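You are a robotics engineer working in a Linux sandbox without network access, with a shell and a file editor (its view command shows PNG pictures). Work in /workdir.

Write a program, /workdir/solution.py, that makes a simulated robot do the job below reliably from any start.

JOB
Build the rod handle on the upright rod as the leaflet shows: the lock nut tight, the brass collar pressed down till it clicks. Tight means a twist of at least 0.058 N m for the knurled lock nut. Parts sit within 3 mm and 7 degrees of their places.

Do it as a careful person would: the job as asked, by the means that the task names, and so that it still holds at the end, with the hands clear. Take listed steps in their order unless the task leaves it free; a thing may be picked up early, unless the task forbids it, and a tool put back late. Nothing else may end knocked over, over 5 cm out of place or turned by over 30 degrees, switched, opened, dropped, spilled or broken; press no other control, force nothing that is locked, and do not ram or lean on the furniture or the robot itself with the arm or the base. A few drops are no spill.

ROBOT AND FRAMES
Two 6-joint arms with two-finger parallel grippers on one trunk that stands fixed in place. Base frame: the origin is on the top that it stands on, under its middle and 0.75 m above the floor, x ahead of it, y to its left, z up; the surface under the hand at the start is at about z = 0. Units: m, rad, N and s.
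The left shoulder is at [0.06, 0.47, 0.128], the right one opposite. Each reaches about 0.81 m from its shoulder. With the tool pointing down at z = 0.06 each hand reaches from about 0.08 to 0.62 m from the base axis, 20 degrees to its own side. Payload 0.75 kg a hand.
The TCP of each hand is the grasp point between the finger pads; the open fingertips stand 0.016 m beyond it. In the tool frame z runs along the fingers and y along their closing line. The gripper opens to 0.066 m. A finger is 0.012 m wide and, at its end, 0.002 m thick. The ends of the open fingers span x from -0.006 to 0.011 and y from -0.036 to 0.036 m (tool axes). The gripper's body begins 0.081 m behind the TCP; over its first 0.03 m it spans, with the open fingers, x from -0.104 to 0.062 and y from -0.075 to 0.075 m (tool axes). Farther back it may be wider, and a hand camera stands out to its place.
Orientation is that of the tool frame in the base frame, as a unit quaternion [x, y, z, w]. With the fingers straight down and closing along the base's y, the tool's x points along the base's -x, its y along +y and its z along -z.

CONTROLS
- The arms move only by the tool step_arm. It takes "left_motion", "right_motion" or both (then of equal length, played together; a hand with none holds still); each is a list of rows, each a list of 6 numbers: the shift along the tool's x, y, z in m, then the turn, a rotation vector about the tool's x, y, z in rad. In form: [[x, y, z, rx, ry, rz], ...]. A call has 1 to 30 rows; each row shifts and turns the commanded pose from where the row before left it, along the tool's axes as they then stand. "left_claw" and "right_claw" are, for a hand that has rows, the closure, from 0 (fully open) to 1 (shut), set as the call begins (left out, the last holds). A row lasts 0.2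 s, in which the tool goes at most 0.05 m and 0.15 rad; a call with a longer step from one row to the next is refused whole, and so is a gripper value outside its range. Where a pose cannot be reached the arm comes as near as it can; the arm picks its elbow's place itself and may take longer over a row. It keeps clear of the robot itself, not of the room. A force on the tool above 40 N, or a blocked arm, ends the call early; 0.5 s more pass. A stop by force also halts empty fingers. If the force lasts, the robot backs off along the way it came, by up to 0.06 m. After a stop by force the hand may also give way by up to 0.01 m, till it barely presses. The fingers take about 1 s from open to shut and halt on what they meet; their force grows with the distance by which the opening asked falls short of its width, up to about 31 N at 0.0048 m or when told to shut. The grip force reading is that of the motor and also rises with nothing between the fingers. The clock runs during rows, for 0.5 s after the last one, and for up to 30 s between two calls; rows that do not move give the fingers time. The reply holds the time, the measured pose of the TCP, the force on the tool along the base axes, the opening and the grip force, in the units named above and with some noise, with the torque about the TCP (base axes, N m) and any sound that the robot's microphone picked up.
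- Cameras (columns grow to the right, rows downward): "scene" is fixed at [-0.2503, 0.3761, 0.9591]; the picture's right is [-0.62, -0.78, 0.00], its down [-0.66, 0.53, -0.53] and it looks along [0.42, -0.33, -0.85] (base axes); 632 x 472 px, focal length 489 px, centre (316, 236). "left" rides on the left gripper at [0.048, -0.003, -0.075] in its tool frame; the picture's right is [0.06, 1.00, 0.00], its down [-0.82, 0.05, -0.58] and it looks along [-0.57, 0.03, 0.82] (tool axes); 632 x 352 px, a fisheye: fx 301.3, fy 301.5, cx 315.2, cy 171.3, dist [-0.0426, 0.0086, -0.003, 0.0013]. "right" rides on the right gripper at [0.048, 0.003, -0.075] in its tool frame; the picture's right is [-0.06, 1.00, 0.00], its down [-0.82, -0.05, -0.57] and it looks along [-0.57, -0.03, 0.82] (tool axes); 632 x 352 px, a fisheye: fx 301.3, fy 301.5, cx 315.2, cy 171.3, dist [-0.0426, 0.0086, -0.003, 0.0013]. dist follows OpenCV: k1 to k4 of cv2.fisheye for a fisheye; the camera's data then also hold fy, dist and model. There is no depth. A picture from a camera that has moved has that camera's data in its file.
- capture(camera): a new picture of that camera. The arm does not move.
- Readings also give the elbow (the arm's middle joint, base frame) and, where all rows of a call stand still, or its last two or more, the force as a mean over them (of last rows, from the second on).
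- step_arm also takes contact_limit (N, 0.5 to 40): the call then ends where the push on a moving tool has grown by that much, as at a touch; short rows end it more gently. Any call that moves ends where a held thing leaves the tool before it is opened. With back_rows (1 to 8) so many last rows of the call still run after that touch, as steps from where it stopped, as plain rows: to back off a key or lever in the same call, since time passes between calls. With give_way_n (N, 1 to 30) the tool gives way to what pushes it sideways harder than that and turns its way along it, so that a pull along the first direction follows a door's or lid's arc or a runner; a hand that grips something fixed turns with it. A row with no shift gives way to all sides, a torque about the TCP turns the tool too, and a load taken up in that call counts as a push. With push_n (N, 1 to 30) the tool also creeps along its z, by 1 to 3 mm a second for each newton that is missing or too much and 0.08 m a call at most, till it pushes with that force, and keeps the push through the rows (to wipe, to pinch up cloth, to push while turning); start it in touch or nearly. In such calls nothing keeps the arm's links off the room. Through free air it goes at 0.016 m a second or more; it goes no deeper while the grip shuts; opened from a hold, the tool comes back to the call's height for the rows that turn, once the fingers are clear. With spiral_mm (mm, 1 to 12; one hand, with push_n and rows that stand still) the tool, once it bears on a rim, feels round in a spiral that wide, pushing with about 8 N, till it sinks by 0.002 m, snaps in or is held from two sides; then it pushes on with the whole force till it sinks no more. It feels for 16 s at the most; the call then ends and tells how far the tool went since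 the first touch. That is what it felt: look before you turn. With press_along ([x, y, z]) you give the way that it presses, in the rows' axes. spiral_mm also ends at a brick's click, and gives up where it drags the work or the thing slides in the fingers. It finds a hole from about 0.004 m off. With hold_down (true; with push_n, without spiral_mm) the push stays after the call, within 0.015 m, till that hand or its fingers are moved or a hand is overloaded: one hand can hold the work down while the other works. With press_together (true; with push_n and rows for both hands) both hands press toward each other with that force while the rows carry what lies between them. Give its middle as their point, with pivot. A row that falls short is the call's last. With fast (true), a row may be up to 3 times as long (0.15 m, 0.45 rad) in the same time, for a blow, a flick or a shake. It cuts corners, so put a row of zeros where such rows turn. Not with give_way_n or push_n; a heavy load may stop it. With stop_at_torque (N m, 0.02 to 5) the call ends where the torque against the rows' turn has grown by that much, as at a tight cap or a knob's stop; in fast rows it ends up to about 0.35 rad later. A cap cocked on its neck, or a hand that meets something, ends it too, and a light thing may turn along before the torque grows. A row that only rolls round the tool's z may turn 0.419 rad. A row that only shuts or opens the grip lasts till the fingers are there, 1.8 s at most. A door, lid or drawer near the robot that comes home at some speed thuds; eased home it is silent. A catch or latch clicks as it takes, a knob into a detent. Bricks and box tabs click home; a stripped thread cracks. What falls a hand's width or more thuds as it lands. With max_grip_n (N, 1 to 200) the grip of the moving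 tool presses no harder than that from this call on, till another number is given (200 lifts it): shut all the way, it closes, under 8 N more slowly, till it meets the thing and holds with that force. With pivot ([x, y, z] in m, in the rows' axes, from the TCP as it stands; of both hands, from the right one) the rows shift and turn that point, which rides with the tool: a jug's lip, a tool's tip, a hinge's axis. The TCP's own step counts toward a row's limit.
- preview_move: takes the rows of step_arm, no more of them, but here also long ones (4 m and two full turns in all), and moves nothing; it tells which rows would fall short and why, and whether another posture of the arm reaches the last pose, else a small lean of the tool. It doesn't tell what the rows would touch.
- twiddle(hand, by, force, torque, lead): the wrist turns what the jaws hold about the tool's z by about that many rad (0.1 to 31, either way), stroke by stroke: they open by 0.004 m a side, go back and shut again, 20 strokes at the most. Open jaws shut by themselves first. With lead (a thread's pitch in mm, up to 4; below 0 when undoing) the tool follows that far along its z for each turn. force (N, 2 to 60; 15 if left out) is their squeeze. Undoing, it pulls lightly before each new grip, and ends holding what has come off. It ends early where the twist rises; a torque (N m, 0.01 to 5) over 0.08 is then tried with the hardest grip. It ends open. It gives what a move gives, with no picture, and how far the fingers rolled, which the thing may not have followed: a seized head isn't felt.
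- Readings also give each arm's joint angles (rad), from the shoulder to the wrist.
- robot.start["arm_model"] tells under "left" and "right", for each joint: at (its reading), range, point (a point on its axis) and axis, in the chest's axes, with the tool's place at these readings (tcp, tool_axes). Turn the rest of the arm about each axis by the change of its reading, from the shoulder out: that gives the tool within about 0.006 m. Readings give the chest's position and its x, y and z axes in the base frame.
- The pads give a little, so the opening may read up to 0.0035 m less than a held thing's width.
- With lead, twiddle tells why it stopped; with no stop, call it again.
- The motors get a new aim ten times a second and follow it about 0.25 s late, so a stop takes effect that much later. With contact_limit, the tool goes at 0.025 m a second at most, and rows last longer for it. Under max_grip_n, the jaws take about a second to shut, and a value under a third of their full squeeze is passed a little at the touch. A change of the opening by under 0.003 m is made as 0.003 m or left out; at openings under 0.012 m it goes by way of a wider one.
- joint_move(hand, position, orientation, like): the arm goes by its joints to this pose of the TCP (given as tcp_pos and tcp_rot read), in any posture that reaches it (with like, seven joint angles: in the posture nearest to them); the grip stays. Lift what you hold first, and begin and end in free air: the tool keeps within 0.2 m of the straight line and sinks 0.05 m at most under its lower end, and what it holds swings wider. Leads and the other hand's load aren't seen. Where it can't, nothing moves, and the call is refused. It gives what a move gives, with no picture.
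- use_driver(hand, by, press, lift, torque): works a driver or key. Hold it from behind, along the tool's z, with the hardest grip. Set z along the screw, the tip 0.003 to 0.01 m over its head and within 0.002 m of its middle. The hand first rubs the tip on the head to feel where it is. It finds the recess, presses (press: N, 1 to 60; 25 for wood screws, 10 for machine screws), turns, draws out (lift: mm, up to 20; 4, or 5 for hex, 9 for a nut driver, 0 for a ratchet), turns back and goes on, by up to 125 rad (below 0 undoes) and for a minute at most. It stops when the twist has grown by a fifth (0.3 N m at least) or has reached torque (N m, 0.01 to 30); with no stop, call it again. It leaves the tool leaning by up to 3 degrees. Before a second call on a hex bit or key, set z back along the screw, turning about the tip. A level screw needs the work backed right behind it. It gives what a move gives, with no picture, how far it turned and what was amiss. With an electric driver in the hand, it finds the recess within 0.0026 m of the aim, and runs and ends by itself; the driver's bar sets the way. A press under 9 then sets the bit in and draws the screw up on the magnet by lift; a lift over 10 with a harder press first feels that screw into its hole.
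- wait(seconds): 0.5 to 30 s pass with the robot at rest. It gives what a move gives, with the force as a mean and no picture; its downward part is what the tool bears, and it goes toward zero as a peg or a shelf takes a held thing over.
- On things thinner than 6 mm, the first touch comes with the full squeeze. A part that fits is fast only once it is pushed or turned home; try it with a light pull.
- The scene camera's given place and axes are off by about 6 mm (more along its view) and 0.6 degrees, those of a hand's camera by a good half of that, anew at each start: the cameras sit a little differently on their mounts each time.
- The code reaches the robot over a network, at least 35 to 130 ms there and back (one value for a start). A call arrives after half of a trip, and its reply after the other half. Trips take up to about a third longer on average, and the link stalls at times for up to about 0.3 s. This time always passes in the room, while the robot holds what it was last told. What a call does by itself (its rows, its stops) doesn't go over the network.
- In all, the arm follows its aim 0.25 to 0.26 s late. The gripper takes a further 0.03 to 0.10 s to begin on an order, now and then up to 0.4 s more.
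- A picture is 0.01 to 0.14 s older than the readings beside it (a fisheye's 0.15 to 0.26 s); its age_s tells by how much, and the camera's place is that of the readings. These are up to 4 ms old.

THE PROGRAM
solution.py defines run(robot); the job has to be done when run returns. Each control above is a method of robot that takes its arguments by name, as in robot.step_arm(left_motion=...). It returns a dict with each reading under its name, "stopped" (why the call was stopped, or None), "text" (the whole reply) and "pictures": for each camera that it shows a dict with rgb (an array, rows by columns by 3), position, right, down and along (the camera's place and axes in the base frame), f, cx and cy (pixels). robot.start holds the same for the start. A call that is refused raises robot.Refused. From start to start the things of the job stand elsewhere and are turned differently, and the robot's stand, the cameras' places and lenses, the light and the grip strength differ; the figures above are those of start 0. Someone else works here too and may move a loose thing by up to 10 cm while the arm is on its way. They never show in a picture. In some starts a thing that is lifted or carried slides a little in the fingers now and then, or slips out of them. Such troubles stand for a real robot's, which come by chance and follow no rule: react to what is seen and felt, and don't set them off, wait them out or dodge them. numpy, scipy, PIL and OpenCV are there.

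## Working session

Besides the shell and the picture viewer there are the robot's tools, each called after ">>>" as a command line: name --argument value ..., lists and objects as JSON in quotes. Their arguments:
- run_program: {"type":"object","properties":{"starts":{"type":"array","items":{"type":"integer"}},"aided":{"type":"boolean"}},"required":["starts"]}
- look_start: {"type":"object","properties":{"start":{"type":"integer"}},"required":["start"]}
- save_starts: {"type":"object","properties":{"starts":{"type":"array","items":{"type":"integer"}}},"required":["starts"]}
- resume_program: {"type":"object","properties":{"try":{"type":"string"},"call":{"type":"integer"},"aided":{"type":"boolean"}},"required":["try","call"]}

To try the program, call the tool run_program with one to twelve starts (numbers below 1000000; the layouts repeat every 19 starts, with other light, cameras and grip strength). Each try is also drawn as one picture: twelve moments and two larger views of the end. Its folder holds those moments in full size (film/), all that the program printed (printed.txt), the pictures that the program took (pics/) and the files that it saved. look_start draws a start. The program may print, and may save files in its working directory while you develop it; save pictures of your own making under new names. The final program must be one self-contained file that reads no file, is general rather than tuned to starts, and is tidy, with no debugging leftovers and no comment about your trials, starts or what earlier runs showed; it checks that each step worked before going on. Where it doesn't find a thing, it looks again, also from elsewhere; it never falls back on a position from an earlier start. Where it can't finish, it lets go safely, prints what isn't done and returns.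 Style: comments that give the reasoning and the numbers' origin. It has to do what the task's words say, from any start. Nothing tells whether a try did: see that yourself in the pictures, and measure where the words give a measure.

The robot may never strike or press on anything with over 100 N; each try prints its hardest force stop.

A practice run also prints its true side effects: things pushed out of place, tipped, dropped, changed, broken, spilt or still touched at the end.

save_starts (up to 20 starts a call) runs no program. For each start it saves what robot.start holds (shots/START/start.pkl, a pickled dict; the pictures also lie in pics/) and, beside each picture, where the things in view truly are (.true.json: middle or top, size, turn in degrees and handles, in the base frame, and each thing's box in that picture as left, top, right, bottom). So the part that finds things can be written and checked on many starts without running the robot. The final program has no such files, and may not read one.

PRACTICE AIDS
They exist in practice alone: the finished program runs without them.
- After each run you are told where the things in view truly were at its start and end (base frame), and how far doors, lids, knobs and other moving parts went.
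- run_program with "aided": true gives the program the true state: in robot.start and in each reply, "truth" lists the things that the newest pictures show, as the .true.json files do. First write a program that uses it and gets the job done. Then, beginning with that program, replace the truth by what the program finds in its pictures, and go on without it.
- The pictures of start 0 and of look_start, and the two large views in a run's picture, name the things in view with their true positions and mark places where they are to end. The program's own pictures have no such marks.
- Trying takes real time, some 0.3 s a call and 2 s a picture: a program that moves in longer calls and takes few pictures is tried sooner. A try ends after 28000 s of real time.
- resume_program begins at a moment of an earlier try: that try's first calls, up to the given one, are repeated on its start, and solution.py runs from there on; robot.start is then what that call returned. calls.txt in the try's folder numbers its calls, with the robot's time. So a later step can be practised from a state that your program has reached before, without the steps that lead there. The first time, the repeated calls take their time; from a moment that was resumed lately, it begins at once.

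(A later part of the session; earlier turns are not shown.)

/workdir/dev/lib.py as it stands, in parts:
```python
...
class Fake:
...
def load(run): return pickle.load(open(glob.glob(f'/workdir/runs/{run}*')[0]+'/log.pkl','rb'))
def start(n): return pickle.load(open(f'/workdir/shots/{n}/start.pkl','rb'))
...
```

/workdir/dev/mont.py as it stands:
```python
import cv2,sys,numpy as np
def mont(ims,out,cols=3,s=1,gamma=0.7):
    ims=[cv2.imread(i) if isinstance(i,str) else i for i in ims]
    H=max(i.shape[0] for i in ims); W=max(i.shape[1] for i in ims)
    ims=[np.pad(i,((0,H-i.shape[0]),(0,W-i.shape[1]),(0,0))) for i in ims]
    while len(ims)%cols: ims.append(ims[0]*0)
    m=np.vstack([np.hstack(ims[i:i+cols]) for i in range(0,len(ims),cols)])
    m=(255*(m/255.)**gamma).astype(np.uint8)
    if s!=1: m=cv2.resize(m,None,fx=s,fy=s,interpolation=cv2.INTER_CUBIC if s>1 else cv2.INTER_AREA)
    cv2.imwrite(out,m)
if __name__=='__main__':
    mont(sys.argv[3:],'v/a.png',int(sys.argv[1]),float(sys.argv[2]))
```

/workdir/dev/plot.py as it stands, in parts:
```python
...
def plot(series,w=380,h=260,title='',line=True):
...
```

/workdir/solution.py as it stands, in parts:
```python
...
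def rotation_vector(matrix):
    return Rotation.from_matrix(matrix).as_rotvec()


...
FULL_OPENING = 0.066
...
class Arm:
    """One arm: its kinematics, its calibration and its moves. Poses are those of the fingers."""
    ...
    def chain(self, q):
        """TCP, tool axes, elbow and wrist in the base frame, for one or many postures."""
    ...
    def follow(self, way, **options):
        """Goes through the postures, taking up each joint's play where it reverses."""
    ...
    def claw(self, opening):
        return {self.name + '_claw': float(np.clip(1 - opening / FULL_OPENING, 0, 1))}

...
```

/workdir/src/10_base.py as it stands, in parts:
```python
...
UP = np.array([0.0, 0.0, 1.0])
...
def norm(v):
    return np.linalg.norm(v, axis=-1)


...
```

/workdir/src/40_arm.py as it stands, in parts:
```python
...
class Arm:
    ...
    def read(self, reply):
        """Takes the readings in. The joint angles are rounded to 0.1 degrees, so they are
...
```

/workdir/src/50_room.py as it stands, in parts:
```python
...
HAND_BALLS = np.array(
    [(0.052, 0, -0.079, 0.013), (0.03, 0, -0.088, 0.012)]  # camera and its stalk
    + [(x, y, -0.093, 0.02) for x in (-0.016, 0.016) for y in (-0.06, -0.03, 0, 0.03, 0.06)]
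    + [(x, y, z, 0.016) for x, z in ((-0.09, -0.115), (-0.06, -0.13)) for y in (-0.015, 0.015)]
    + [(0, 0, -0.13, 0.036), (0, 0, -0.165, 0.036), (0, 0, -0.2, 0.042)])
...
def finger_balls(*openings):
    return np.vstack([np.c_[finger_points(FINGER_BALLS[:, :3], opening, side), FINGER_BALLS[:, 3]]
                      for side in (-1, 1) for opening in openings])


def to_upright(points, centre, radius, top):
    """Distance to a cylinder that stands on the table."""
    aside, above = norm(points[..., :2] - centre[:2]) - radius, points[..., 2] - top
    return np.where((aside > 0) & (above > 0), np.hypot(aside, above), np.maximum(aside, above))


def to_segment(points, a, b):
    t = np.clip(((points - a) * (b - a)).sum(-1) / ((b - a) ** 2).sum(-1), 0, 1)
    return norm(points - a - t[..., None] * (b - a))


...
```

```bash
cd /workdir && ls; ls tries 2>/dev/null | tail -20; cat dev/lib.py dev/tr.sh dev/seg.sh dev/mv.py dev/c4.py
```

```text
debug.txt
dev
pics
runs
shots
solution.py
src
start0
v
import pickle,sys,glob,os,json
exec(''.join(open(f).read() for f in sorted(glob.glob('/workdir/src/[1-5]*.py'))))
np.set_printoptions(suppress=True, linewidth=200, precision=4)
sys.path.insert(0,'/workdir/dev')
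from mont import mont
class Fake:
    def __init__(s,start): s.start=start
def load(run): return pickle.load(open(glob.glob(f'/workdir/runs/{run}*')[0]+'/log.pkl','rb'))
def start(n): return pickle.load(open(f'/workdir/shots/{n}/start.pkl','rb'))
NAMES={s.name:k for k,s in SHAPES.items()}
Y0={12:0.05,5:-0.05,14:-0.05,4:-.1,10:-.1,13:-.1,16:-.1,17:-.1}
def mkview(e):
    v=View(e['picture'],e['pose']); v.free=np.unpackbits(e['free'])[:v.free.size].reshape(v.free.shape); v.e=e; v.n=e['n']; return v
def true_parts(truth,y0):
    out=[]
    for t in truth:
        if t['name'] in NAMES:
            c=np.array(t['centre'])-[0.183,y0,0]; tl=np.radians(t['tilt']); d=np.array([np.sign(c[0]),0,0]) if abs(c[0])-0.12>abs(c[1])-0.29 else np.array([0,np.sign(c[1]),0])
            p=Part(NAMES[t['name']],c,UP*np.cos(tl)+d*np.sin(tl)); p.t=t; out.append(p)
    return out
def crop(view,parts,centre,half,size=300,col=(0,255,0),gamma=1):
    c=view.project(centre[None])[0]; s=size/(2*half*view.scale_at(centre))
    M=np.array([[s,0,size/2-s*c[0]],[0,s,size/2-s*c[1]]])
    im=cv2.warpAffine(np.asarray(view.e['picture']['rgb'])[...,::-1].astype(np.uint8),M,(size,size),flags=cv2.INTER_CUBIC)
    for p in parts:
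        F=frame_on(p.axis); P,_=turned_edges(p.shape.profile,p.shape.bore,(view.pose[0]-p.centre)@F,2*half/size*9)
        for x in view.project(p.centre+P@F.T): cv2.circle(im,tuple(np.round((M@np.r_[x,1])*8).astype(int).tolist()),6,col,-1,cv2.LINE_AA,3)
    return im
RUNS15=[19,20,23,24,27,29,31,32,33,34,35,36]
def survey(n,run='015'):
    L=load(f'{run}_start{n}'); V=[mkview(e) for e in L if e['call']=='view']
    tr={}
    if run=='015':
        for v in V: locate_camera(v,0.003,FLANGE_TOP)
    for v in V:
        for t in v.e['truth'] or []: tr.setdefault((t['name'],round(t['centre'][0]/0.004),round(t['centre'][1]/0.004)),t)
    T=[]
    for t in tr.values():
        if not any(u['name']==t['name'] and norm(np.subtract(u['centre'],t['centre']))<0.008 for u in T): T.append(t)
    return V,T,Y0.get(n%19,0)
def true_leaflet(T,y0):
    t=[t for t in T if t['name']=='leaflet'][0]; a=np.radians(t['yaw']+90); b=np.array([np.cos(a),np.sin(a),0])
    return np.array(t['centre'])*[1,1,0]-[0.183,y0,0]-0.097*b,b
# lines before each trouble
grep "^\[" /workdir/runs/$1*/debug.txt | grep -B${2:-8} "TROUBLE" | sed 's/np.float64//g; s/array//g; s/  */ /g' | cut -c1-190
# run, from, to
grep "^\[" /workdir/runs/$1*/debug.txt | grep -v "N'\]$" | awk -v a=$2 -v b=$3 '{n=substr($1,2)+0; if(n>=a&&n<=b)print}' | sed 's/np.float64//g; s/array//g; s/  */ /g; s/ [0-9]*s [0-9]*r\]/]/; s/hand out of reach, approached as far as the arm can//' | cut -c1-${4:-170}
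exec(open('/workdir/dev/lib.py').read())
L=load(sys.argv[1]); a,b=int(sys.argv[2]),int(sys.argv[3])
for e in L:
    if a<=e['n']<=b and e['call']=='step_arm':
        h='left' if 'left_motion' in e['kw'] else 'right'; r=e['r']
        print(e['n'],h[0],len(e['kw'][h+'_motion']),r[h+'_tcp_pos'],np.delete(r[h+'_joint angles'],2).round(2),r[h+'_ft_force'],r[h+'_opening'])
exec(open('/workdir/dev/lib.py').read()); exec(open('/workdir/src/60_job.py').read())
import time
for n in range(19):
    y0=Y0.get(n,0); T={}
    for f in glob.glob(f'shots/{n}/**/*.true.json',recursive=True):
        J=json.load(open(f)); J=J.get('things',J) if isinstance(J,dict) else J
        for t in J: T[(t['name'],tuple(t['centre']))]=t
    T=list(T.values())
    if n+19 in RUNS15: T=survey(n+19,'01[5]')[1]
    job=Job(Fake(start(n))); job.room.base=(np.array([-0.183,-y0,0]),np.eye(3))
    for a in job.arms: a.base=job.room.base
    job.room.leaflet=true_leaflet(T,y0); job.room.loose=P=true_parts(T,y0); t0=time.time(); out=[]
    for p in P:
        if p.kind=='seat' and p.t['tilt']>80: p.axis=unit([1,0,-0.07])
        if not p.t['tilt']: p.centre[2]=ground_height(p.centre)+p.shape.height/2
        g=job.plan(p)
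        if g is None: out.append(f'   NONE {p.kind} {p.centre} {p.t["tilt"]}'); continue
        h=p.moved(inverse(g.pose)); g.arm.held=h
        try: hd=job.rod_heading(g.arm)
        except Trouble: hd=None
        g.arm.held=None
        if g.worth<-3.5 or hd is None or abs(hd)!=1.92: out.append(f'   {p.kind} {p.centre} tilt {p.t["tilt"]} {g.arm.name} worth {g.worth:.1f} lean {np.degrees(np.arctan2(h.axis[0],-h.axis[2])):.0f} lvl {(FINGER_TIP_LOW-h.foot)@h.axis*1e3:.1f} z {g.pose[1][:,2].round(2)} roll {g.pose[1][2,1]:.2f} q {g.arm.solve(g.pose).round(1)} gaps {(np.r_[np.ravel(job.room.gaps(g.arm,g.arm.solve(g.pose)[None],finger_balls(g.width,g.width+0.007,g.width+0.014),p)),job.room.body_gap(g.arm,g.arm.solve(g.pose)[None])]*1e3).round(1)} {hd}')
    print(n,len(P),round(time.time()-t0,1)); print('\n'.join(out),end='\n'*bool(out))
```

```bash
cd /workdir && ls runs | tail -8; for s in 11 19 31 9; do echo == $s; grep -n "out of reach\|body" runs/017_start$s/debug.txt | cut -c1-330 | head -5; done
```

```text
016_start11
016_start19
016_start31
016_start9
017_start11
017_start19
017_start31
017_start9
== 11
457:[654 811s 1692r]    >> step_arm ["left hand out of reach, approached as far as the arm can: row 2 (row 2: the arm would meet the robot's body; short by 0.007 m and 0.105 rad)"]
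462:[657 815s 1699r]    >> step_arm ["left hand out of reach, approached as far as the arm can: row 1 (row 1: the arm would meet the robot's body; short by 0.011 m and 0.035 rad)"]
464:[660 817s 1703r]    >> step_arm ["left hand out of reach, approached as far as the arm can: row 3 (row 3: the arm would meet the robot's body; short by 0.015 m and 0.07 rad)"]
465:[661 818s 1705r]    >> step_arm ['left hand out of reach, approached as far as the arm can: row 4 (row 4: joint 5 at its end (1 is at the shoulder); short by 0.024 m and 0.07 rad)']
466:[662 819s 1706r]    >> step_arm ['left hand out of reach, approached as far as the arm can: row 1 (row 1: joint 5 at its end (1 is at the shoulder); short by 0.038 m and 0.122 rad)']
== 19
190:[275 359s 565r]    >> step_arm ["left hand out of reach, approached as far as the arm can: row 6 (row 6: the arm would meet the robot's body; short by 0.003 m and 0.052 rad)"]
195:[278 363s 572r]    >> step_arm ["left hand out of reach, approached as far as the arm can: row 1 (row 1: the arm would meet the robot's body; short by 0.007 m and 0.035 rad)"]
197:[284 371s 581r]    >> step_arm ["left hand out of reach, approached as far as the arm can: row 1 (row 1: the arm would meet the robot's body; short by 0.004 m and 0.035 rad)"]
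198:[285 372s 582r]    >> step_arm ["left hand out of reach, approached as far as the arm can: row 1 (row 1: the arm would meet the robot's body; short by 0.014 m and 0.14 rad)"]
199:[286 373s 583r]    >> step_arm ["left hand out of reach, approached as far as the arm can: row 1 (row 1: the arm would meet the robot's body; short by 0.013 m and 0.14 rad)"]
== 31
195:[217 257s 425r]    >> step_arm ["left hand out of reach, approached as far as the arm can: row 1 (row 1: the arm would meet the robot's body; short by 0.001 m and 0.07 rad)", 'stops so far: 1, the hardest at 40 N']
198:[220 260s 429r]    >> step_arm ["left hand out of reach, approached as far as the arm can: row 3 (row 3: the arm would meet the robot's body; short by 0.009 m and 0.14 rad)", 'stops so far: 1, the hardest at 40 N']
270:[242 290s 466r]    >> step_arm ["left hand out of reach, approached as far as the arm can: row 5 (row 5: the arm would meet the robot's body; short by 0.008 m and 0.14 rad)", 'stops so far: 2, the hardest at 44 N']
273:[245 294s 471r]    >> step_arm ["left hand out of reach, approached as far as the arm can: row 13 (row 13: the arm would meet the robot's body; short by 0.003 m and 0.14 rad)", 'stops so far: 2, the hardest at 44 N']
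== 9
```

```bash
cd /workdir && grep -h -i "preview" runs/*/debug.txt runs/*/printed.txt | head -10 | cut -c1-400; grep -l preview runs/*/calls.txt | head
```

```text
(no output)
```

```bash
cd /workdir && sh dev/seg.sh 017_start11 640 665 200; python3 dev/mv.py 017_start11 640 665; echo; sh dev/seg.sh 017_start31 205 246 200 | grep -v "^\[.*foot"; python3 dev/mv.py 017_start31 205 246
```

```text
[640] foot [ 0.1 0.7 233. ] [0.7, -2.1, 5.7]
[641] foot [ -0.2 0.7 227.6] [2.7, -2.5, 5.8]
[642] foot [ -0.3 0.5 222.4] [1.4, -3.7, 5.0]
[644] look left matches 173 corr [0. 0.1 0. ] [0.02 0.01 0.01]
[644] measure moved 0.2 lean 46 op 28.3 dark [ -0.1 0.7 228.2] tilt 0.8 score 0.71 err [-0.1 0.7 0.2] true tilt 1 yaw 113.0
[645] foot [ -0.6 -0.8 177.1] [5.0, 0.2, 11.0]
[649] look left matches 218 corr [0.7 0.1 0. ] [-0.02 -0. -0.07]
[649] on rod [(-12.1, 0.31), (-11.1, 0.3), (-9.5, 0.22), (-0.1, 0.73), (-0.1, 0.71), (0.0, 0.73), (1.7, 0.34), (11.9, 0.36), (12.1, 0.36), (12.5, 0.35), (17.3, 0.15), (18.6, 0.14), (24.1, 0.08), (27.5
[649] STACK -9.95801239060401e-05 [('dark', ([ 0., 0., 183.]), 0, [0.177, 0.19])]
[649] plan pale [-0.1641 0.3155 0.007 ] ('left', (-1.9), ([ 0.03, 0.71, -0.71]), ([1.7, 0.3, 2.3, 0. , 1.4, 0. ]))
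[653] look left matches 7 corr [0.2 0.1 0.1] [-0.01 -0.02 0.04]
[654] >> step_arm ["left : row 2 (row 2: the arm would meet the robot's body; short by 0.007 m and 0.105 rad)"]
[656] look left matches 8 corr [ 0.4 0.3 -0. ] [ 0.05 -0.03 0.01]
[656] stock [('pale', 1.78)] 3
[656] SINGLED pale [-163.6 315.6 6.2] tilt 0.0 score 1.78 err [ 0.4 -0.4 0.2] true tilt 0 yaw 76.0
[656] plan pale [-0.1636 0.3156 0.0062] ('left', (-1.9), ([ 0.04, 0.71, -0.71]), ([1.7, 0.3, 2.3, 0. , 1.4, 0. ]))
[657] >> step_arm ["left : row 1 (row 1: the arm would meet the robot's body; short by 0.011 m and 0.035 rad)"]
[659] look left matches 5 corr [0. 0.2 0. ] [ 0.01 -0.01 0. ]
[660] >> step_arm ["left : row 3 (row 3: the arm would meet the robot's body; short by 0.015 m and 0.07 rad)"]
[661] >> step_arm ['left : row 4 (row 4: joint 5 at its end (1 is at the shoulder); short by 0.024 m and 0.07 rad)']
[662] >> step_arm ['left : row 1 (row 1: joint 5 at its end (1 is at the shoulder); short by 0.038 m and 0.122 rad)']
[663] >> step_arm ['left : row 1 (row 1: joint 5 at its end (1 is at the shoulder); short by 0.042 m and 0.122 rad)']
[664] >> step_arm ['left : row 1 (row 1: joint 5 at its end (1 is at the shoulder); short by 0.037 m and 0.122 rad)']
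640 l 1 [0.1849, 0.0081, 0.2428] [1.09 0.06 1.64 0.67 0.98 1.98] [0.7, -2.1, 5.7] 0.0283
641 l 1 [0.1845, 0.0081, 0.2374] [1.09 0.06 1.66 0.67 0.97 1.98] [2.7, -2.5, 5.8] 0.0283
642 l 1 [0.1845, 0.0078, 0.2323] [1.09 0.07 1.66 0.68 0.97 1.97] [1.4, -3.7, 5.0] 0.0283
645 l 6 [0.1832, 0.0063, 0.1874] [1.09 0.1  1.77 0.76 0.87 1.83] [5.0, 0.2, 11.0] 0.028
646 l 5 [0.182, 0.006, 0.1852] [1.09 0.11 1.77 0.76 0.87 1.83] [-0.2, 2.1, 2.8] 0.044
647 l 5 [0.1981, 0.0488, 0.1929] [0.99 0.02 1.86 0.79 0.94 1.75] [6.1, -10.9, -0.5] 0.044
650 l 30 [0.0918, 0.2698, 0.1306] [ 2.08 -0.26  2.41 -0.68  1.5  -0.01] [-0.8, -1.4, 5.5] 0.0658
651 l 8 [0.0044, 0.3089, 0.0842] [ 2.51 -0.21  2.49 -0.52  1.38 -0.66] [0.3, -0.6, 5.8] 0.0658
654 l 24 [0.0153, 0.3154, 0.0769] [ 2.46 -0.18  2.5  -0.49  1.39 -0.63] [-1.4, -1.3, 3.2] 0.0658
657 l 12 [0.0161, 0.3162, 0.0768] [ 2.46 -0.18  2.5  -0.48  1.39 -0.62] [-1.6, -0.5, 2.2] 0.0437
660 l 21 [0.0088, 0.3348, 0.094] [ 2.56 -0.16  2.46 -0.44  1.54 -0.49] [9.7, -2.1, -4.0] 0.0426
661 l 7 [-0.0197, 0.3506, 0.2173] [ 2.66 -0.1   2.14 -0.44  2.19 -0.45] [9.2, 3.7, -2.8] 0.0437
662 l 10 [-0.0202, 0.3507, 0.2176] [ 2.66 -0.1   2.14 -0.44  2.19 -0.45] [9.2, 3.0, -3.4] 0.0437
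663 l 10 [-0.0204, 0.3502, 0.2174] [ 2.66 -0.1   2.14 -0.44  2.19 -0.45] [8.7, 5.0, -2.2] 0.0437
664 l 11 [-0.0204, 0.349, 0.2185] [ 2.66 -0.1   2.14 -0.44  2.19 -0.45] [7.4, 5.2, -3.4] 0.0437
665 l 11 [-0.001, 0.1344, 0.4128] [ 2.25  0.18  1.46 -1.65  2.17 -0.14] [7.3, 10.4, -4.8] 0.0437

[210] look left matches 161 corr [-0.2 0.3 0.6] [-0.04 0.04 0.09]
[210] measure moved 0.1 lean 40 op 28.3 pale [ -0.6 -0.6 230.9] tilt 0.2 score 0.75 err [-0.6 -0.6 -1.1] true tilt 5 yaw 64.0
[215] look left matches 236 corr [-0.2 -0.5 0. ] [0.01 0. 0.02]
[215] on rod [(-13.1, 0.26), (-2.3, 0.49), (-1.3, 0.55), (-0.5, 0.56), (0.0, 0.58), (0.7, 0.57), (1.4, 0.56), (10.7, 0.36), (11.8, 0.36), (13.0, 0.33), (15.2, 0.26), (20.3, 0.2), (21.6, 0.2), (28.0, 0
[215] STACK 1.0309605305583447e-05 [('pale', ([ 0., 0., 67.]), 0, [0.061, 0.073])]
[215] plan dark [-0.0852 0.2818 0.0166] ('left', (-6.3), ([-0.07, 0.7 , -0.71]), ([ 1.4, 0.2, 2.3, -0.1, 1.4, -0.1]))
[215] plan dark [0.127 0.223 0.0133] ('left', (-2.9), ([ 0.14, -0.36, -0.92]), ([ 0.5, -0. , 2.4, 0.6, 0.5, 2.7]))
[215] plan dark [-0.1652 0.2743 0.0068] ('left', (-1.9), ([ 0.04, 0.71, -0.71]), ([1.7, 0.2, 2.3, 0.1, 1.4, 0. ]))
[219] look left matches 14 corr [ 0.2 -0.4 -0.1] [-0.03 -0. 0.01]
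[222] look left matches 20 corr [ 0.1 -0.3 0.2] [-0.04 -0.01 -0.02]
[222] stock [('dark', 1.84)] 10
[222] SINGLED dark [-165.1 274.6 6.5] tilt 0.0 score 1.84 err [-0.1 0.6 0.5] true tilt 0 yaw -150.0
[222] plan dark [-0.1651 0.2746 0.0065] ('left', (-1.9), ([ 0.06, 0.7 , -0.71]), ([1.7, 0.2, 2.3, 0.1, 1.4, 0. ]))
[225] look left matches 74 corr [ 0.4 -0. -0.1] [-0.05 0.08 -0.07]
[234] settle False [ 1.1 -0.2 -8. ]
[236] look left matches 31 corr [-0.3 -0.3 -0.2] [-0.02 0.07 -0.14]
[236] TROUBLE Traceback (most recent call last):
[238] plan dark [-0.1651 0.2746 0.0065] ('left', (-1.9), ([ 0.06, 0.7 , -0.71]), ([1.7, 0.2, 2.3, 0.1, 1.4, 0. ]))
[238] plan dark [-0.0852 0.2818 0.0166] ('left', (-6.3), ([-0.07, 0.7 , -0.71]), ([ 1.4, 0.2, 2.3, -0.1, 1.4, -0.1]))
[238] plan dark [0.127 0.223 0.0133] ('left', (-2.9), ([ 0.14, -0.36, -0.92]), ([ 0.5, -0. , 2.4, 0.6, 0.5, 2.7]))
[239] >> step_arm ['stops so far: 2, the hardest at 44 N', 'stopped in row 8 (left hand): the force on the tool passed its limit at 44 N (the readings are from after the stop); the commanded pose is n
[239] TROUBLE Traceback (most recent call last):
[241] plan dark [-0.1651 0.2746 0.0065] ('left', (-1.9), ([ 0.06, 0.7 , -0.71]), ([1.7, 0.2, 2.3, 0.1, 1.4, 0. ]))
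[241] plan dark [-0.0852 0.2818 0.0166] ('left', (-6.3), ([-0.07, 0.7 , -0.71]), ([ 1.4, 0.2, 2.3, -0.1, 1.4, -0.1]))
[241] plan dark [0.127 0.223 0.0133] ('left', (-2.9), ([ 0.14, -0.36, -0.92]), ([ 0.5, -0. , 2.4, 0.6, 0.5, 2.7]))
[244] look left matches 28 corr [ 0.2 -0.3 -0.1] [-0.02 -0. -0.03]
205 l 1 [0.186, 0.0582, 0.2471] [ 1.03 -0.05  1.72  0.62  1.11  2.04] [2.1, -2.1, 7.1] 0.0283
206 l 1 [0.1861, 0.0583, 0.2447] [ 1.03 -0.05  1.73  0.62  1.1   2.04] [0.4, -2.4, 7.6] 0.0283
207 l 1 [0.1862, 0.0582, 0.2421] [ 1.03 -0.04  1.73  0.62  1.09  2.04] [1.9, -1.0, 7.0] 0.0283
208 l 1 [0.186, 0.0584, 0.24] [ 1.03 -0.04  1.74  0.62  1.09  2.03] [6.3, -11.0, 6.6] 0.0283
211 l 11 [0.1871, 0.0582, 0.1521] [1.03 0.03 1.95 0.76 0.87 1.8 ] [0.1, -3.1, 7.3] 0.0283
212 l 5 [0.187, 0.0582, 0.1517] [1.03 0.03 1.95 0.76 0.87 1.8 ] [-0.2, -1.8, 0.3] 0.0442
213 l 5 [0.2022, 0.1011, 0.1579] [ 0.91 -0.05  2.04  0.77  0.95  1.71] [8.4, -13.0, -1.2] 0.0442
216 l 30 [-0.0012, 0.3268, 0.0692] [ 2.34 -0.23  2.48 -0.29  1.31 -0.33] [-6.5, -9.4, -3.2] 0.066
217 l 4 [-0.0004, 0.3271, 0.0705] [ 2.36 -0.24  2.49 -0.31  1.32 -0.36] [-8.3, -9.2, -3.1] 0.066
220 l 21 [0.0041, 0.3323, 0.0675] [ 2.28 -0.24  2.49 -0.24  1.32 -0.34] [0.6, 2.9, 3.6] 0.066
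223 l 9 [-0.0742, 0.2976, 0.127] [2.02 0.21 1.95 0.25 1.91 0.12] [5.3, 12.4, -0.9] 0.0439
226 l 23 [-0.0155, 0.2733, 0.0321] [1.76 0.32 2.1  0.19 1.52 0.08] [-2.4, -3.7, 6.4] 0.0439
227 l 2 [0.0219, 0.2955, 0.0279] [1.73 0.32 2.17 0.05 1.52 0.03] [-1.2, -5.5, -0.2] 0.0439
228 l 1 [0.0296, 0.3088, 0.0269] [1.72 0.32 2.22 0.04 1.52 0.03] [-1.6, -8.8, 0.5] 0.0439
229 l 1 [0.028, 0.3154, 0.0243] [1.71 0.32 2.24 0.05 1.51 0.03] [-2.7, -11.6, -4.4] 0.0439
230 l 1 [0.0262, 0.32, 0.022] [1.71 0.3  2.26 0.06 1.49 0.03] [-0.6, -13.6, -6.2] 0.0439
231 l 1 [0.0212, 0.3187, 0.0214] [1.72 0.29 2.26 0.08 1.47 0.02] [-1.3, -12.2, -7.6] 0.0439
232 l 1 [0.0199, 0.3184, 0.0229] [1.73 0.28 2.26 0.08 1.47 0.01] [-0.8, -10.3, -7.8] 0.0439
233 l 1 [0.0196, 0.3179, 0.0245] [1.73 0.27 2.26 0.08 1.47 0.01] [-0.4, -13.3, -6.2] 0.0439
234 l 1 [0.0192, 0.3181, 0.0247] [1.73 0.27 2.27 0.08 1.47 0.01] [-0.9, -11.9, -7.7] 0.0439
237 l 5 [0.0197, 0.3182, 0.0248] [1.73 0.27 2.27 0.08 1.47 0.01] [-0.9, -2.8, 0.2] 0.058
238 l 4 [0.0202, 0.3234, 0.049] [ 1.73  0.2   2.27  0.08  1.56 -0.04] [-1.1, -6.5, -9.0] 0.058
239 l 16 [0.0685, 0.3135, 0.0257] [ 1.79  0.03  2.44 -0.22  1.24 -0.3 ] [0.1, 5.3, 0.4] 0.0633
240 l 5 [0.0676, 0.3137, 0.0258] [ 1.79  0.03  2.44 -0.22  1.24 -0.3 ] [-2.0, -0.5, -1.9] 0.066
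241 l 5 [0.0672, 0.3136, 0.0638] [ 1.79 -0.08  2.39 -0.21  1.4  -0.33] [-0.3, 0.2, -10.1] 0.066
242 l 9 [0.042, 0.318, 0.0697] [ 2.07 -0.14  2.44 -0.29  1.39 -0.45] [-4.8, -11.6, -4.0] 0.066
245 l 20 [0.0221, 0.3366, 0.0658] [ 1.53 -0.29  2.53  0.23  1.3  -0.03] [-1.9, -1.4, 4.7] 0.066
```

```bash
cd /workdir && cat > dev/p_prev.py <<'EOF'

import pickle
def run(robot):
    arms = [Arm(robot, n, (np.zeros(3), np.eye(3))) for n in ('left', 'right')]
    P = np.array([0.0, -0.5, 1.75, 0.0, 1.88, 0.0])
    for arm in arms:
        arm.follow([arm.joints - [0, 0.3, 0.1, 0, 0, 0], P], **arm.claw(FULL_OPENING))
    arm = arms[0]
    arm.follow([np.array([1.2, -0.3, 1.8, 0, 1.2, 0.8])])
    rng = np.random.default_rng(1)
    out = []
    while len(out) < 500:
        if len(out) % 4:
            q = rng.uniform([0, -0.7, 2.3, -1.2, 0.4, -2], [2.6, 0.5, 3.0, 1.2, 2.1, 2.9])
        else:
            q = rng.uniform([1.2, -0.2, 1.0, -1.2, 0.4, -2], [2.1, 0.7, 2.2, 1.2, 2.1, 2.9])
        if arm.chain(q)[0][2] < 0.0: continue
        Q = np.linspace(arm.aim, q, 31)
        tcp, axes = arm.chain(Q)[:2]
        back = axes[:-1].transpose(0, 2, 1)
        rows = np.c_[(back @ np.diff(tcp, axis=0)[..., None])[..., 0], rotation_vector(back @ axes[1:])]
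        try:
            r = robot.preview_move(left_motion=rows.tolist())
        except robot.Refused as e:
            print(e); out.append((Q, 'refused')); continue
        out.append((Q, r['text']))
        if len(out) < 3: print({k: v for k, v in r.items() if k != 'pictures'})
    pickle.dump((out, arm.joints, arm.aim), open('prev.pkl', 'wb'))
EOF
cat src/[1-5]*.py dev/p_prev.py > solution.py
```

```text
(no output)
```

>>> run_program --starts '[19]' --aided true

```text
start 19: the program ran to its end; ended at 38 s after 503 calls; force stops 0; side effects: none; picture: runs/018_start19/film.png
truly, at the start (base frame, m): rubber butt ring middle [0.204, 0.209, 0.016], turned -93.0 degrees; pale cork ring middle [0.196, 0.264, 0.016], turned -17.0 degrees; pale cork ring middle [0.265, 0.243, 0.016], turned -12.0 degrees; dark cork ring middle [0.077, 0.219, 0.016], turned 7.0 degrees; pale cork ring middle [0.308, -0.031, 0.014], turned -124.0 degrees; dark cork ring middle [0.023, 0.284, 0.006], turned 138.0 degrees; reel seat middle [0.334, -0.203, 0.021], turned -90.0 degrees; sliding hood middle [0.116, -0.209, 0.017], turned 39.0 degrees; dark cork ring middle [0.281, 0.124, 0.016], turned 39.0 degrees; pale cork ring middle [0.019, 0.198, 0.006], turned -40.0 degrees; cork nose cone middle [0.311, -0.093, 0.016], turned 156.0 degrees; knurled lock nut middle [0.057, -0.151, 0.012], turned 176.0 degrees; brass collar middle [0.035, -0.202, 0.005], turned 33.0 degrees; rod stand middle [0.183, 0.0, 0.125], turned -90.0 degrees; rod work board middle [0.183, 0.0, 0.008], turned -90.0 degrees; leaflet middle [0.461, -0.266, 0.133], turned -86.0 degrees
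truly, at the end (base frame, m): rubber butt ring middle [0.204, 0.209, 0.016], turned -93.0 degrees; pale cork ring middle [0.196, 0.264, 0.016], turned -17.0 degrees; pale cork ring middle [0.265, 0.243, 0.016], turned -12.0 degrees; dark cork ring middle [0.077, 0.219, 0.016], turned 7.0 degrees; pale cork ring middle [0.308, -0.031, 0.014], turned -124.0 degrees; dark cork ring middle [0.023, 0.284, 0.006], turned 138.0 degrees; reel seat middle [0.334, -0.203, 0.021], turned -90.0 degrees; sliding hood middle [0.116, -0.209, 0.017], turned 39.0 degrees; dark cork ring middle [0.281, 0.124, 0.016], turned 39.0 degrees; pale cork ring middle [0.019, 0.198, 0.006], turned -40.0 degrees; cork nose cone middle [0.311, -0.093, 0.016], turned 156.0 degrees; knurled lock nut middle [0.057, -0.151, 0.012], turned 176.0 degrees; brass collar middle [0.035, -0.202, 0.005], turned 33.0 degrees; rod stand middle [0.183, 0.0, 0.125], turned -90.0 degrees; rod work board middle [0.183, 0.0, 0.008], turned -90.0 degrees; leaflet middle [0.461, -0.266, 0.133], turned -86.0 degrees
61, -0.266, 0.133], 'size': [0.42, 0.193, 0.265], 'yaw': -86.0, 'tilt': 0, 'foot_top_z': [0.0, 0.265]}]}
{'stopped': None, 'text': 'every row is in reach', 'every row is in reach': '', 'truth': [{'name': 'rubber butt ring', 'centre': [0.204, 0.209, 0.016], 'size': [0.032, 0.03, 0.012], 'yaw': -93.0, 'tilt': 0, 'foot_top_z': [0.01, 0.022]}, {'name': 'pale cork ring', 'centre': [0.196, 0.264, 0.016], 'size': [0.03, 0.029, 0.013], 'yaw': -17.0, 'tilt': 0, 'foot_top_z': [0.01, 0.023]}, {'name': 'pale cork ring', 'centre': [0.265, 0.243, 0.016], 'size': [0.03, 0.029, 0.013], 'yaw': -12.0, 'tilt': 0, 'foot_top_z': [0.01, 0.023]}, {'name': 'dark cork ring', 'centre': [0.077, 0.219, 0.016], 'size': [0.03, 0.029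, 0.013], 'yaw': 7.0, 'tilt': 0, 'foot_top_z': [0.01, 0.023]}, {'name': 'pale cork ring', 'centre': [0.308, -0.031, 0.014], 'size': [0.03, 0.029, 0.013], 'yaw': -124.0, 'tilt': 39, 'foot_top_z': [-0.004, 0.032]}, {'name': 'dark cork ring', 'centre': [0.023, 0.284, 0.006], 'size': [0.03, 0.029, 0.013], 'yaw': 138.0, 'tilt': 0, 'foot_top_z': [0.0, 0.013]}, {'name': 'reel seat', 'centre': [0.334, -0.203, 0.021], 'size': [0.027, 0.026, 0.066], 'yaw': -90.0, 'tilt': 74, 'foot_top_z': [0.0, 0.043]}, {'name': 'sliding hood', 'centre': [0.116, -0.209, 0.017], 'size': [0.027, 0.027, 0.014], 'yaw': 39.0, 'tilt': 0, 'foot_top_z': [0.01, 0.024]}, {'name': 'dark cork ring', 'centre': [0.281, 0.124, 0.016], 'size': [0.03, 0.029, 0.013], 'yaw': 39.0, 'tilt': 0, 'foot_top_z': [0.01, 0.023]}, {'name': 'pale cork ring', 'centre': [0.019, 0.198, 0.006], 'size': [0.03, 0.029, 0.013], 'yaw': -40.0, 'tilt': 0, 'foot_top_z': [0.0, 0.013]}, {'name': 'cork nose cone', 'centre': [0.311, -0.093, 0.016], 'size': [0.03, 0.029, 0.02], 'yaw': 156.0, 'tilt': 34, 'foot_top_z': [-0.003, 0.035]}, {'name': 'knurled lock nut', 'centre': [0.057, -0.151, 0.012], 'size': [0.028, 0.028, 0.011], 'yaw': 176.0, 'tilt': 34, 'foot_top_z': [0.0, 0.025]}, {'name': 'brass collar', 'centre': [0.035, -0.202, 0.005], 'size': [0.018, 0.017, 0.009], 'yaw': 33.0, 'tilt': 0, 'foot_top_z': [0.0, 0.009]}, {'name': 'rod stand', 'centre': [0.183, 0.0, 0.125], 'size': [0.14, 0.11, 0.229], 'yaw': -90.0, 'tilt': 0, 'foot_top_z': [0.01, 0.239]}, {'name': 'rod work board', 'centre': [0.183, 0.0, 0.008], 'size': [0.58, 0.24, 0.015], 'yaw': -90.0, 'tilt': 0, 'foot_top_z': [0.0, 0.015]}, {'name': 'leaflet', 'centre': [0.461, -0.266, 0.133], 'size': [0.42, 0.193, 0.265], 'yaw': -86.0, 'tilt': 0, 'foot_top_z': [0.0, 0.265]}]}
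```

```bash
cd /workdir && cat > dev/d1.py <<'EOF'
exec(open('/workdir/dev/lib.py').read())
import re,collections
out,j,a=pickle.load(open('runs/018_start19/prev.pkl','rb'))
C=collections.Counter(re.sub(r'[\d.]+','#',t)[:150] for Q,t in out)
for k,v in C.most_common(6): print(v,k)
print([t for Q,t in out if 'body' in t][:3])
EOF
python3 dev/d1.py | cut -c1-1500
```

```text
284 every row is in reach
23 left hand would fall short: row #, #, #, # (row #: the arm would meet the robot's body; short by # m and # rad; no clear posture reaches the last pose
21 left hand would fall short: row #, #, #, #, #, #, #, # (row #: the arm would meet the robot's body; short by # m and # rad; no clear posture reaches t
18 left hand would fall short: row #, #, #, #, #, # (row #: the arm would meet the robot's body; short by # m and # rad; no clear posture reaches the las
16 left hand would fall short: row #, #, #, #, #, #, #, #, #, #, # (row #: the arm would meet the robot's body; short by # m and # rad; no clear posture 
16 left hand would fall short: row #, #, #, #, #, #, # (row #: the arm would meet the robot's body; short by # m and # rad; no clear posture reaches the 
["left hand would fall short: row 23, 24, 25, 26, 27, 28, 29, 30 (row 23: the arm would meet the robot's body; short by 0.014 m and 0.035 rad; another posture of the arm reaches the last pose)", "left hand would fall short: row 23, 24, 25, 26, 27, 28, 29, 30 (row 23: the arm would meet the robot's body; short by 0.007 m and 0.035 rad; no clear posture reaches the last pose from here)", "left hand would fall short: row 29, 30 (row 29: the arm would meet the robot's body; short by 0.006 m and 0.035 rad; no clear posture reaches the last pose from here; it does with the tool turned by [-0.105, -0.506, -0.035] rad about the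 base axes)"]
```

```bash
cd /workdir && cat > dev/d1.py <<'EOF'
exec(open('/workdir/dev/lib.py').read())
import re,collections
out,j,a=pickle.load(open('runs/018_start19/prev.pkl','rb'))
arm=Arm(Fake(start(0)),'left',(np.zeros(3),np.eye(3)))
free=[];hit=[];other=collections.Counter()
for Q,t in out:
    m=re.search(r'\(row (\d+): ([^;]*);',t)
    if not m: free+=list(Q); continue
    k=int(m.group(1)); free+=list(Q[:k-1])
    if 'body' in m.group(2): hit.append(Q[k-1]*0.5+Q[k]*0.5)
    else: other[m.group(2)]+=1
free=np.array(free);hit=np.array(hit);print(len(free),len(hit),other)
def feats(q):
    tcp,axes,elbow,wrist=arm.chain(q)
    F={}
    for n,B in (('cam',HAND_BALLS[:2]),('rail',HAND_BALLS[2:12]),('back',HAND_BALLS[12:16]),('fing',finger_balls(0.066))):
        P=tcp[:,None]+B[:,:3]@axes.transpose(0,2,1)
        F[n+'-upper']=(to_segment(P,arm.shoulder,elbow[:,None])-0.035-B[:,3]).min(1)
        F[n+'-base']=(np.minimum(to_upright(P,arm.shoulder,0.065,0.17),to_upright(P,arm.shoulder,0.115,0.015))-B[:,3]).min(1)
        F[n+'-mast']=(np.minimum(to_upright(P,0*UP,0.055,0.11),to_upright(P,0*UP,0.035,2))-B[:,3]).min(1)
    return F
Fh,Ff=feats(hit),feats(free); K=list(Fh); H=np.array([Fh[k] for k in K]).T; G=np.array([Ff[k] for k in K]).T
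print({k:round(v.min()*1e3) for k,v in Ff.items()})
for i,k in enumerate(K):
    s=H.argmin(1)==i
    if s.any(): print(k,s.sum(),np.percentile(H[s,i]*1e3,[0,10,50,90,100]).round())
o=np.argsort(-H.min(1))
for i in o[:25]: print(hit[i].round(2),K[H[i].argmin()],round(H[i].min()*1e3),arm.chain(hit[i])[0].round(3))
pickle.dump((free,hit),open('dev/selfc.pkl','wb'))
EOF
python3 dev/d1.py | cut -c1-400
```

```text
13608 216 Counter()
{'cam-upper': 15, 'cam-base': -17, 'cam-mast': -39, 'rail-upper': 19, 'rail-base': -17, 'rail-mast': -51, 'back-upper': 19, 'back-base': -12, 'back-mast': -50, 'fing-upper': 3, 'fing-base': -21, 'fing-mast': -45}
cam-base 10 [-24.   1.  15.  40.  44.]
cam-mast 1 [-39. -39. -39. -39. -39.]
rail-base 43 [-25.   0.  21.  36.  59.]
rail-mast 16 [-51. -49. -39. -21. -15.]
back-base 19 [-33. -14.  -5.  28.  62.]
back-mast 11 [-43. -39. -33. -16.  43.]
fing-base 108 [-31.  -9.  24.  44.  55.]
fing-mast 8 [-45. -40. -32. -19. -18.]
[1.92 0.18 2.45 0.78 1.5  1.67] back-base 62 [-0.122  0.384  0.07 ]
[ 1.91  0.36  2.36  0.6   1.91 -0.95] rail-base 59 [-0.079  0.396  0.111]
[ 2.    0.05  2.4   0.51  1.69 -0.85] fing-base 55 [-0.076  0.404  0.101]
[ 0.93 -0.18  2.42 -0.11  1.35  1.84] fing-base 50 [0.169 0.358 0.067]
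[ 0.96 -0.05  2.37 -0.16  1.45  1.8 ] fing-base 49 [0.171 0.365 0.067]
[ 1.66 -0.11  2.39 -0.06  1.46 -0.38] fing-base 49 [0.06  0.329 0.072]
[1.79 0.   2.33 0.16 1.59 0.15] fing-base 49 [-0.002  0.343  0.081]
[ 0.91 -0.03  2.35  0.11  1.61 -0.34] fing-base 48 [0.121 0.356 0.085]
[ 0.62 -0.11  2.44  0.26  1.36  1.3 ] fing-base 48 [0.147 0.346 0.061]
[1.93 0.05 2.47 0.63 1.4  0.4 ] fing-base 46 [-0.098  0.381  0.06 ]
[ 0.5  -0.15  2.41  0.08  1.38  1.08] fing-base 45 [0.182 0.384 0.067]
[ 2.23 -0.27  2.44  0.36  1.48 -1.73] rail-base 45 [-0.079  0.406  0.101]
[ 1.1  -0.13  2.38 -0.03  1.46  1.62] fing-base 45 [0.132 0.341 0.077]
[ 1.   -0.31  2.45 -0.27  1.48  0.19] cam-base 44 [0.175 0.391 0.097]
[ 0.64 -0.16  2.44 -0.35  1.62  0.56] fing-base 44 [0.189 0.46  0.104]
[ 1.66 -0.1   2.37 -0.1   1.48  1.29] fing-base 44 [0.066 0.325 0.076]
[ 0.53 -0.05  2.4   0.25  1.41  0.84] fing-base 44 [0.163 0.354 0.061]
[ 2.05 -0.13  2.49  0.32  1.27  1.93] fing-base 43 [-0.058  0.371  0.05 ]
[ 0.15  0.24  2.5  -0.6   1.91 -1.3 ] fing-base 43 [0.153 0.564 0.13 ]
[2.02 0.03 2.45 0.38 1.33 1.85] fing-base 43 [-0.065  0.377  0.04 ]
[1.86 0.4  1.54 0.35 1.99 2.1 ] back-mast 43 [-0.089  0.187  0.143]
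[ 2.09 -0.08  2.41 -0.22  1.57  0.46] fing-base 42 [0.038 0.345 0.084]
[ 2.01 -0.11  2.44  0.36  1.39 -0.65] fing-base 41 [-0.065  0.369  0.068]
[1.81 0.03 2.56 0.65 1.29 1.19] rail-base 41 [-0.084  0.376  0.043]
[ 1.96 -0.2   2.4  -0.03  1.53 -0.47] fing-base 41 [0.015 0.346 0.092]
```

```bash
cd /workdir && cat > dev/d2.py <<'EOF'
exec(open('/workdir/dev/lib.py').read())
free,hit=pickle.load(open('dev/selfc.pkl','rb'))
arm=Arm(Fake(start(0)),'left',(np.zeros(3),np.eye(3)))
def parts(q): return arm.chain(q)
tcp=parts(hit)[0]; near=norm((tcp-arm.shoulder)[:,:2])<0.25
print(near.sum())
H=hit[near]
def gap(q,p):
    tcp,axes,elbow,wrist=arm.chain(q)
    P=tcp+axes@p[:3]
    return to_segment(P,arm.shoulder*[1,1,0]+UP*p[3],arm.shoulder*[1,1,0]+UP*p[4])-p[5]
r=least_squares(lambda p:gap(H,p),[0,0,-0.05,0,0.15,0.15],loss='soft_l1',f_scale=0.003); print(r.x,np.percentile(r.fun*1e3,[0,5,25,50,75,95,100]).round(),np.percentile(gap(free,r.x)*1e3,[0,.1,1]).round())
import matplotlib; matplotlib.use('Agg'); import matplotlib.pyplot as plt
f,ax=plt.subplots(2,2,figsize=(13,9)); ax=ax.ravel()
F=free[free[:,2]>2.1]
ax[0].plot(F[:,2],F[:,4],'.',ms=1); ax[0].scatter(H[:,2],H[:,4],c=H[:,1],cmap='jet'); ax[0].set_title('q2,q4')
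for a,i in zip(ax[1:3],(0,3)):
    for q,s in ((F,1),(H,8)):
        P=arm.chain(q)[i]; a.plot(norm((P-arm.shoulder)[:,:2]),P[:,2],'.',ms=s)
for q,s in ((free,1),(hit,8)):
    P=arm.chain(q)[0]; ax[3].plot(P[:,0],P[:,1],'.',ms=s)
plt.savefig('v/a.png',dpi=70)
EOF
python3 dev/d2.py | cut -c1-400
```

```text
180
[-0.0025  0.0024 -0.0485  0.0431 -0.0625  0.1714] [-42. -23.  -8.   1.   8.  18.  40.] [-31. -11.   7.]Traceback (most recent call last):
  File "/workdir/dev/d2.py", line 13, in <module>
    import matplotlib; matplotlib.use('Agg'); import matplotlib.pyplot as plt
    ^^^^^^^^^^^^^^^^^
ModuleNotFoundError: No module named 'matplotlib'
```

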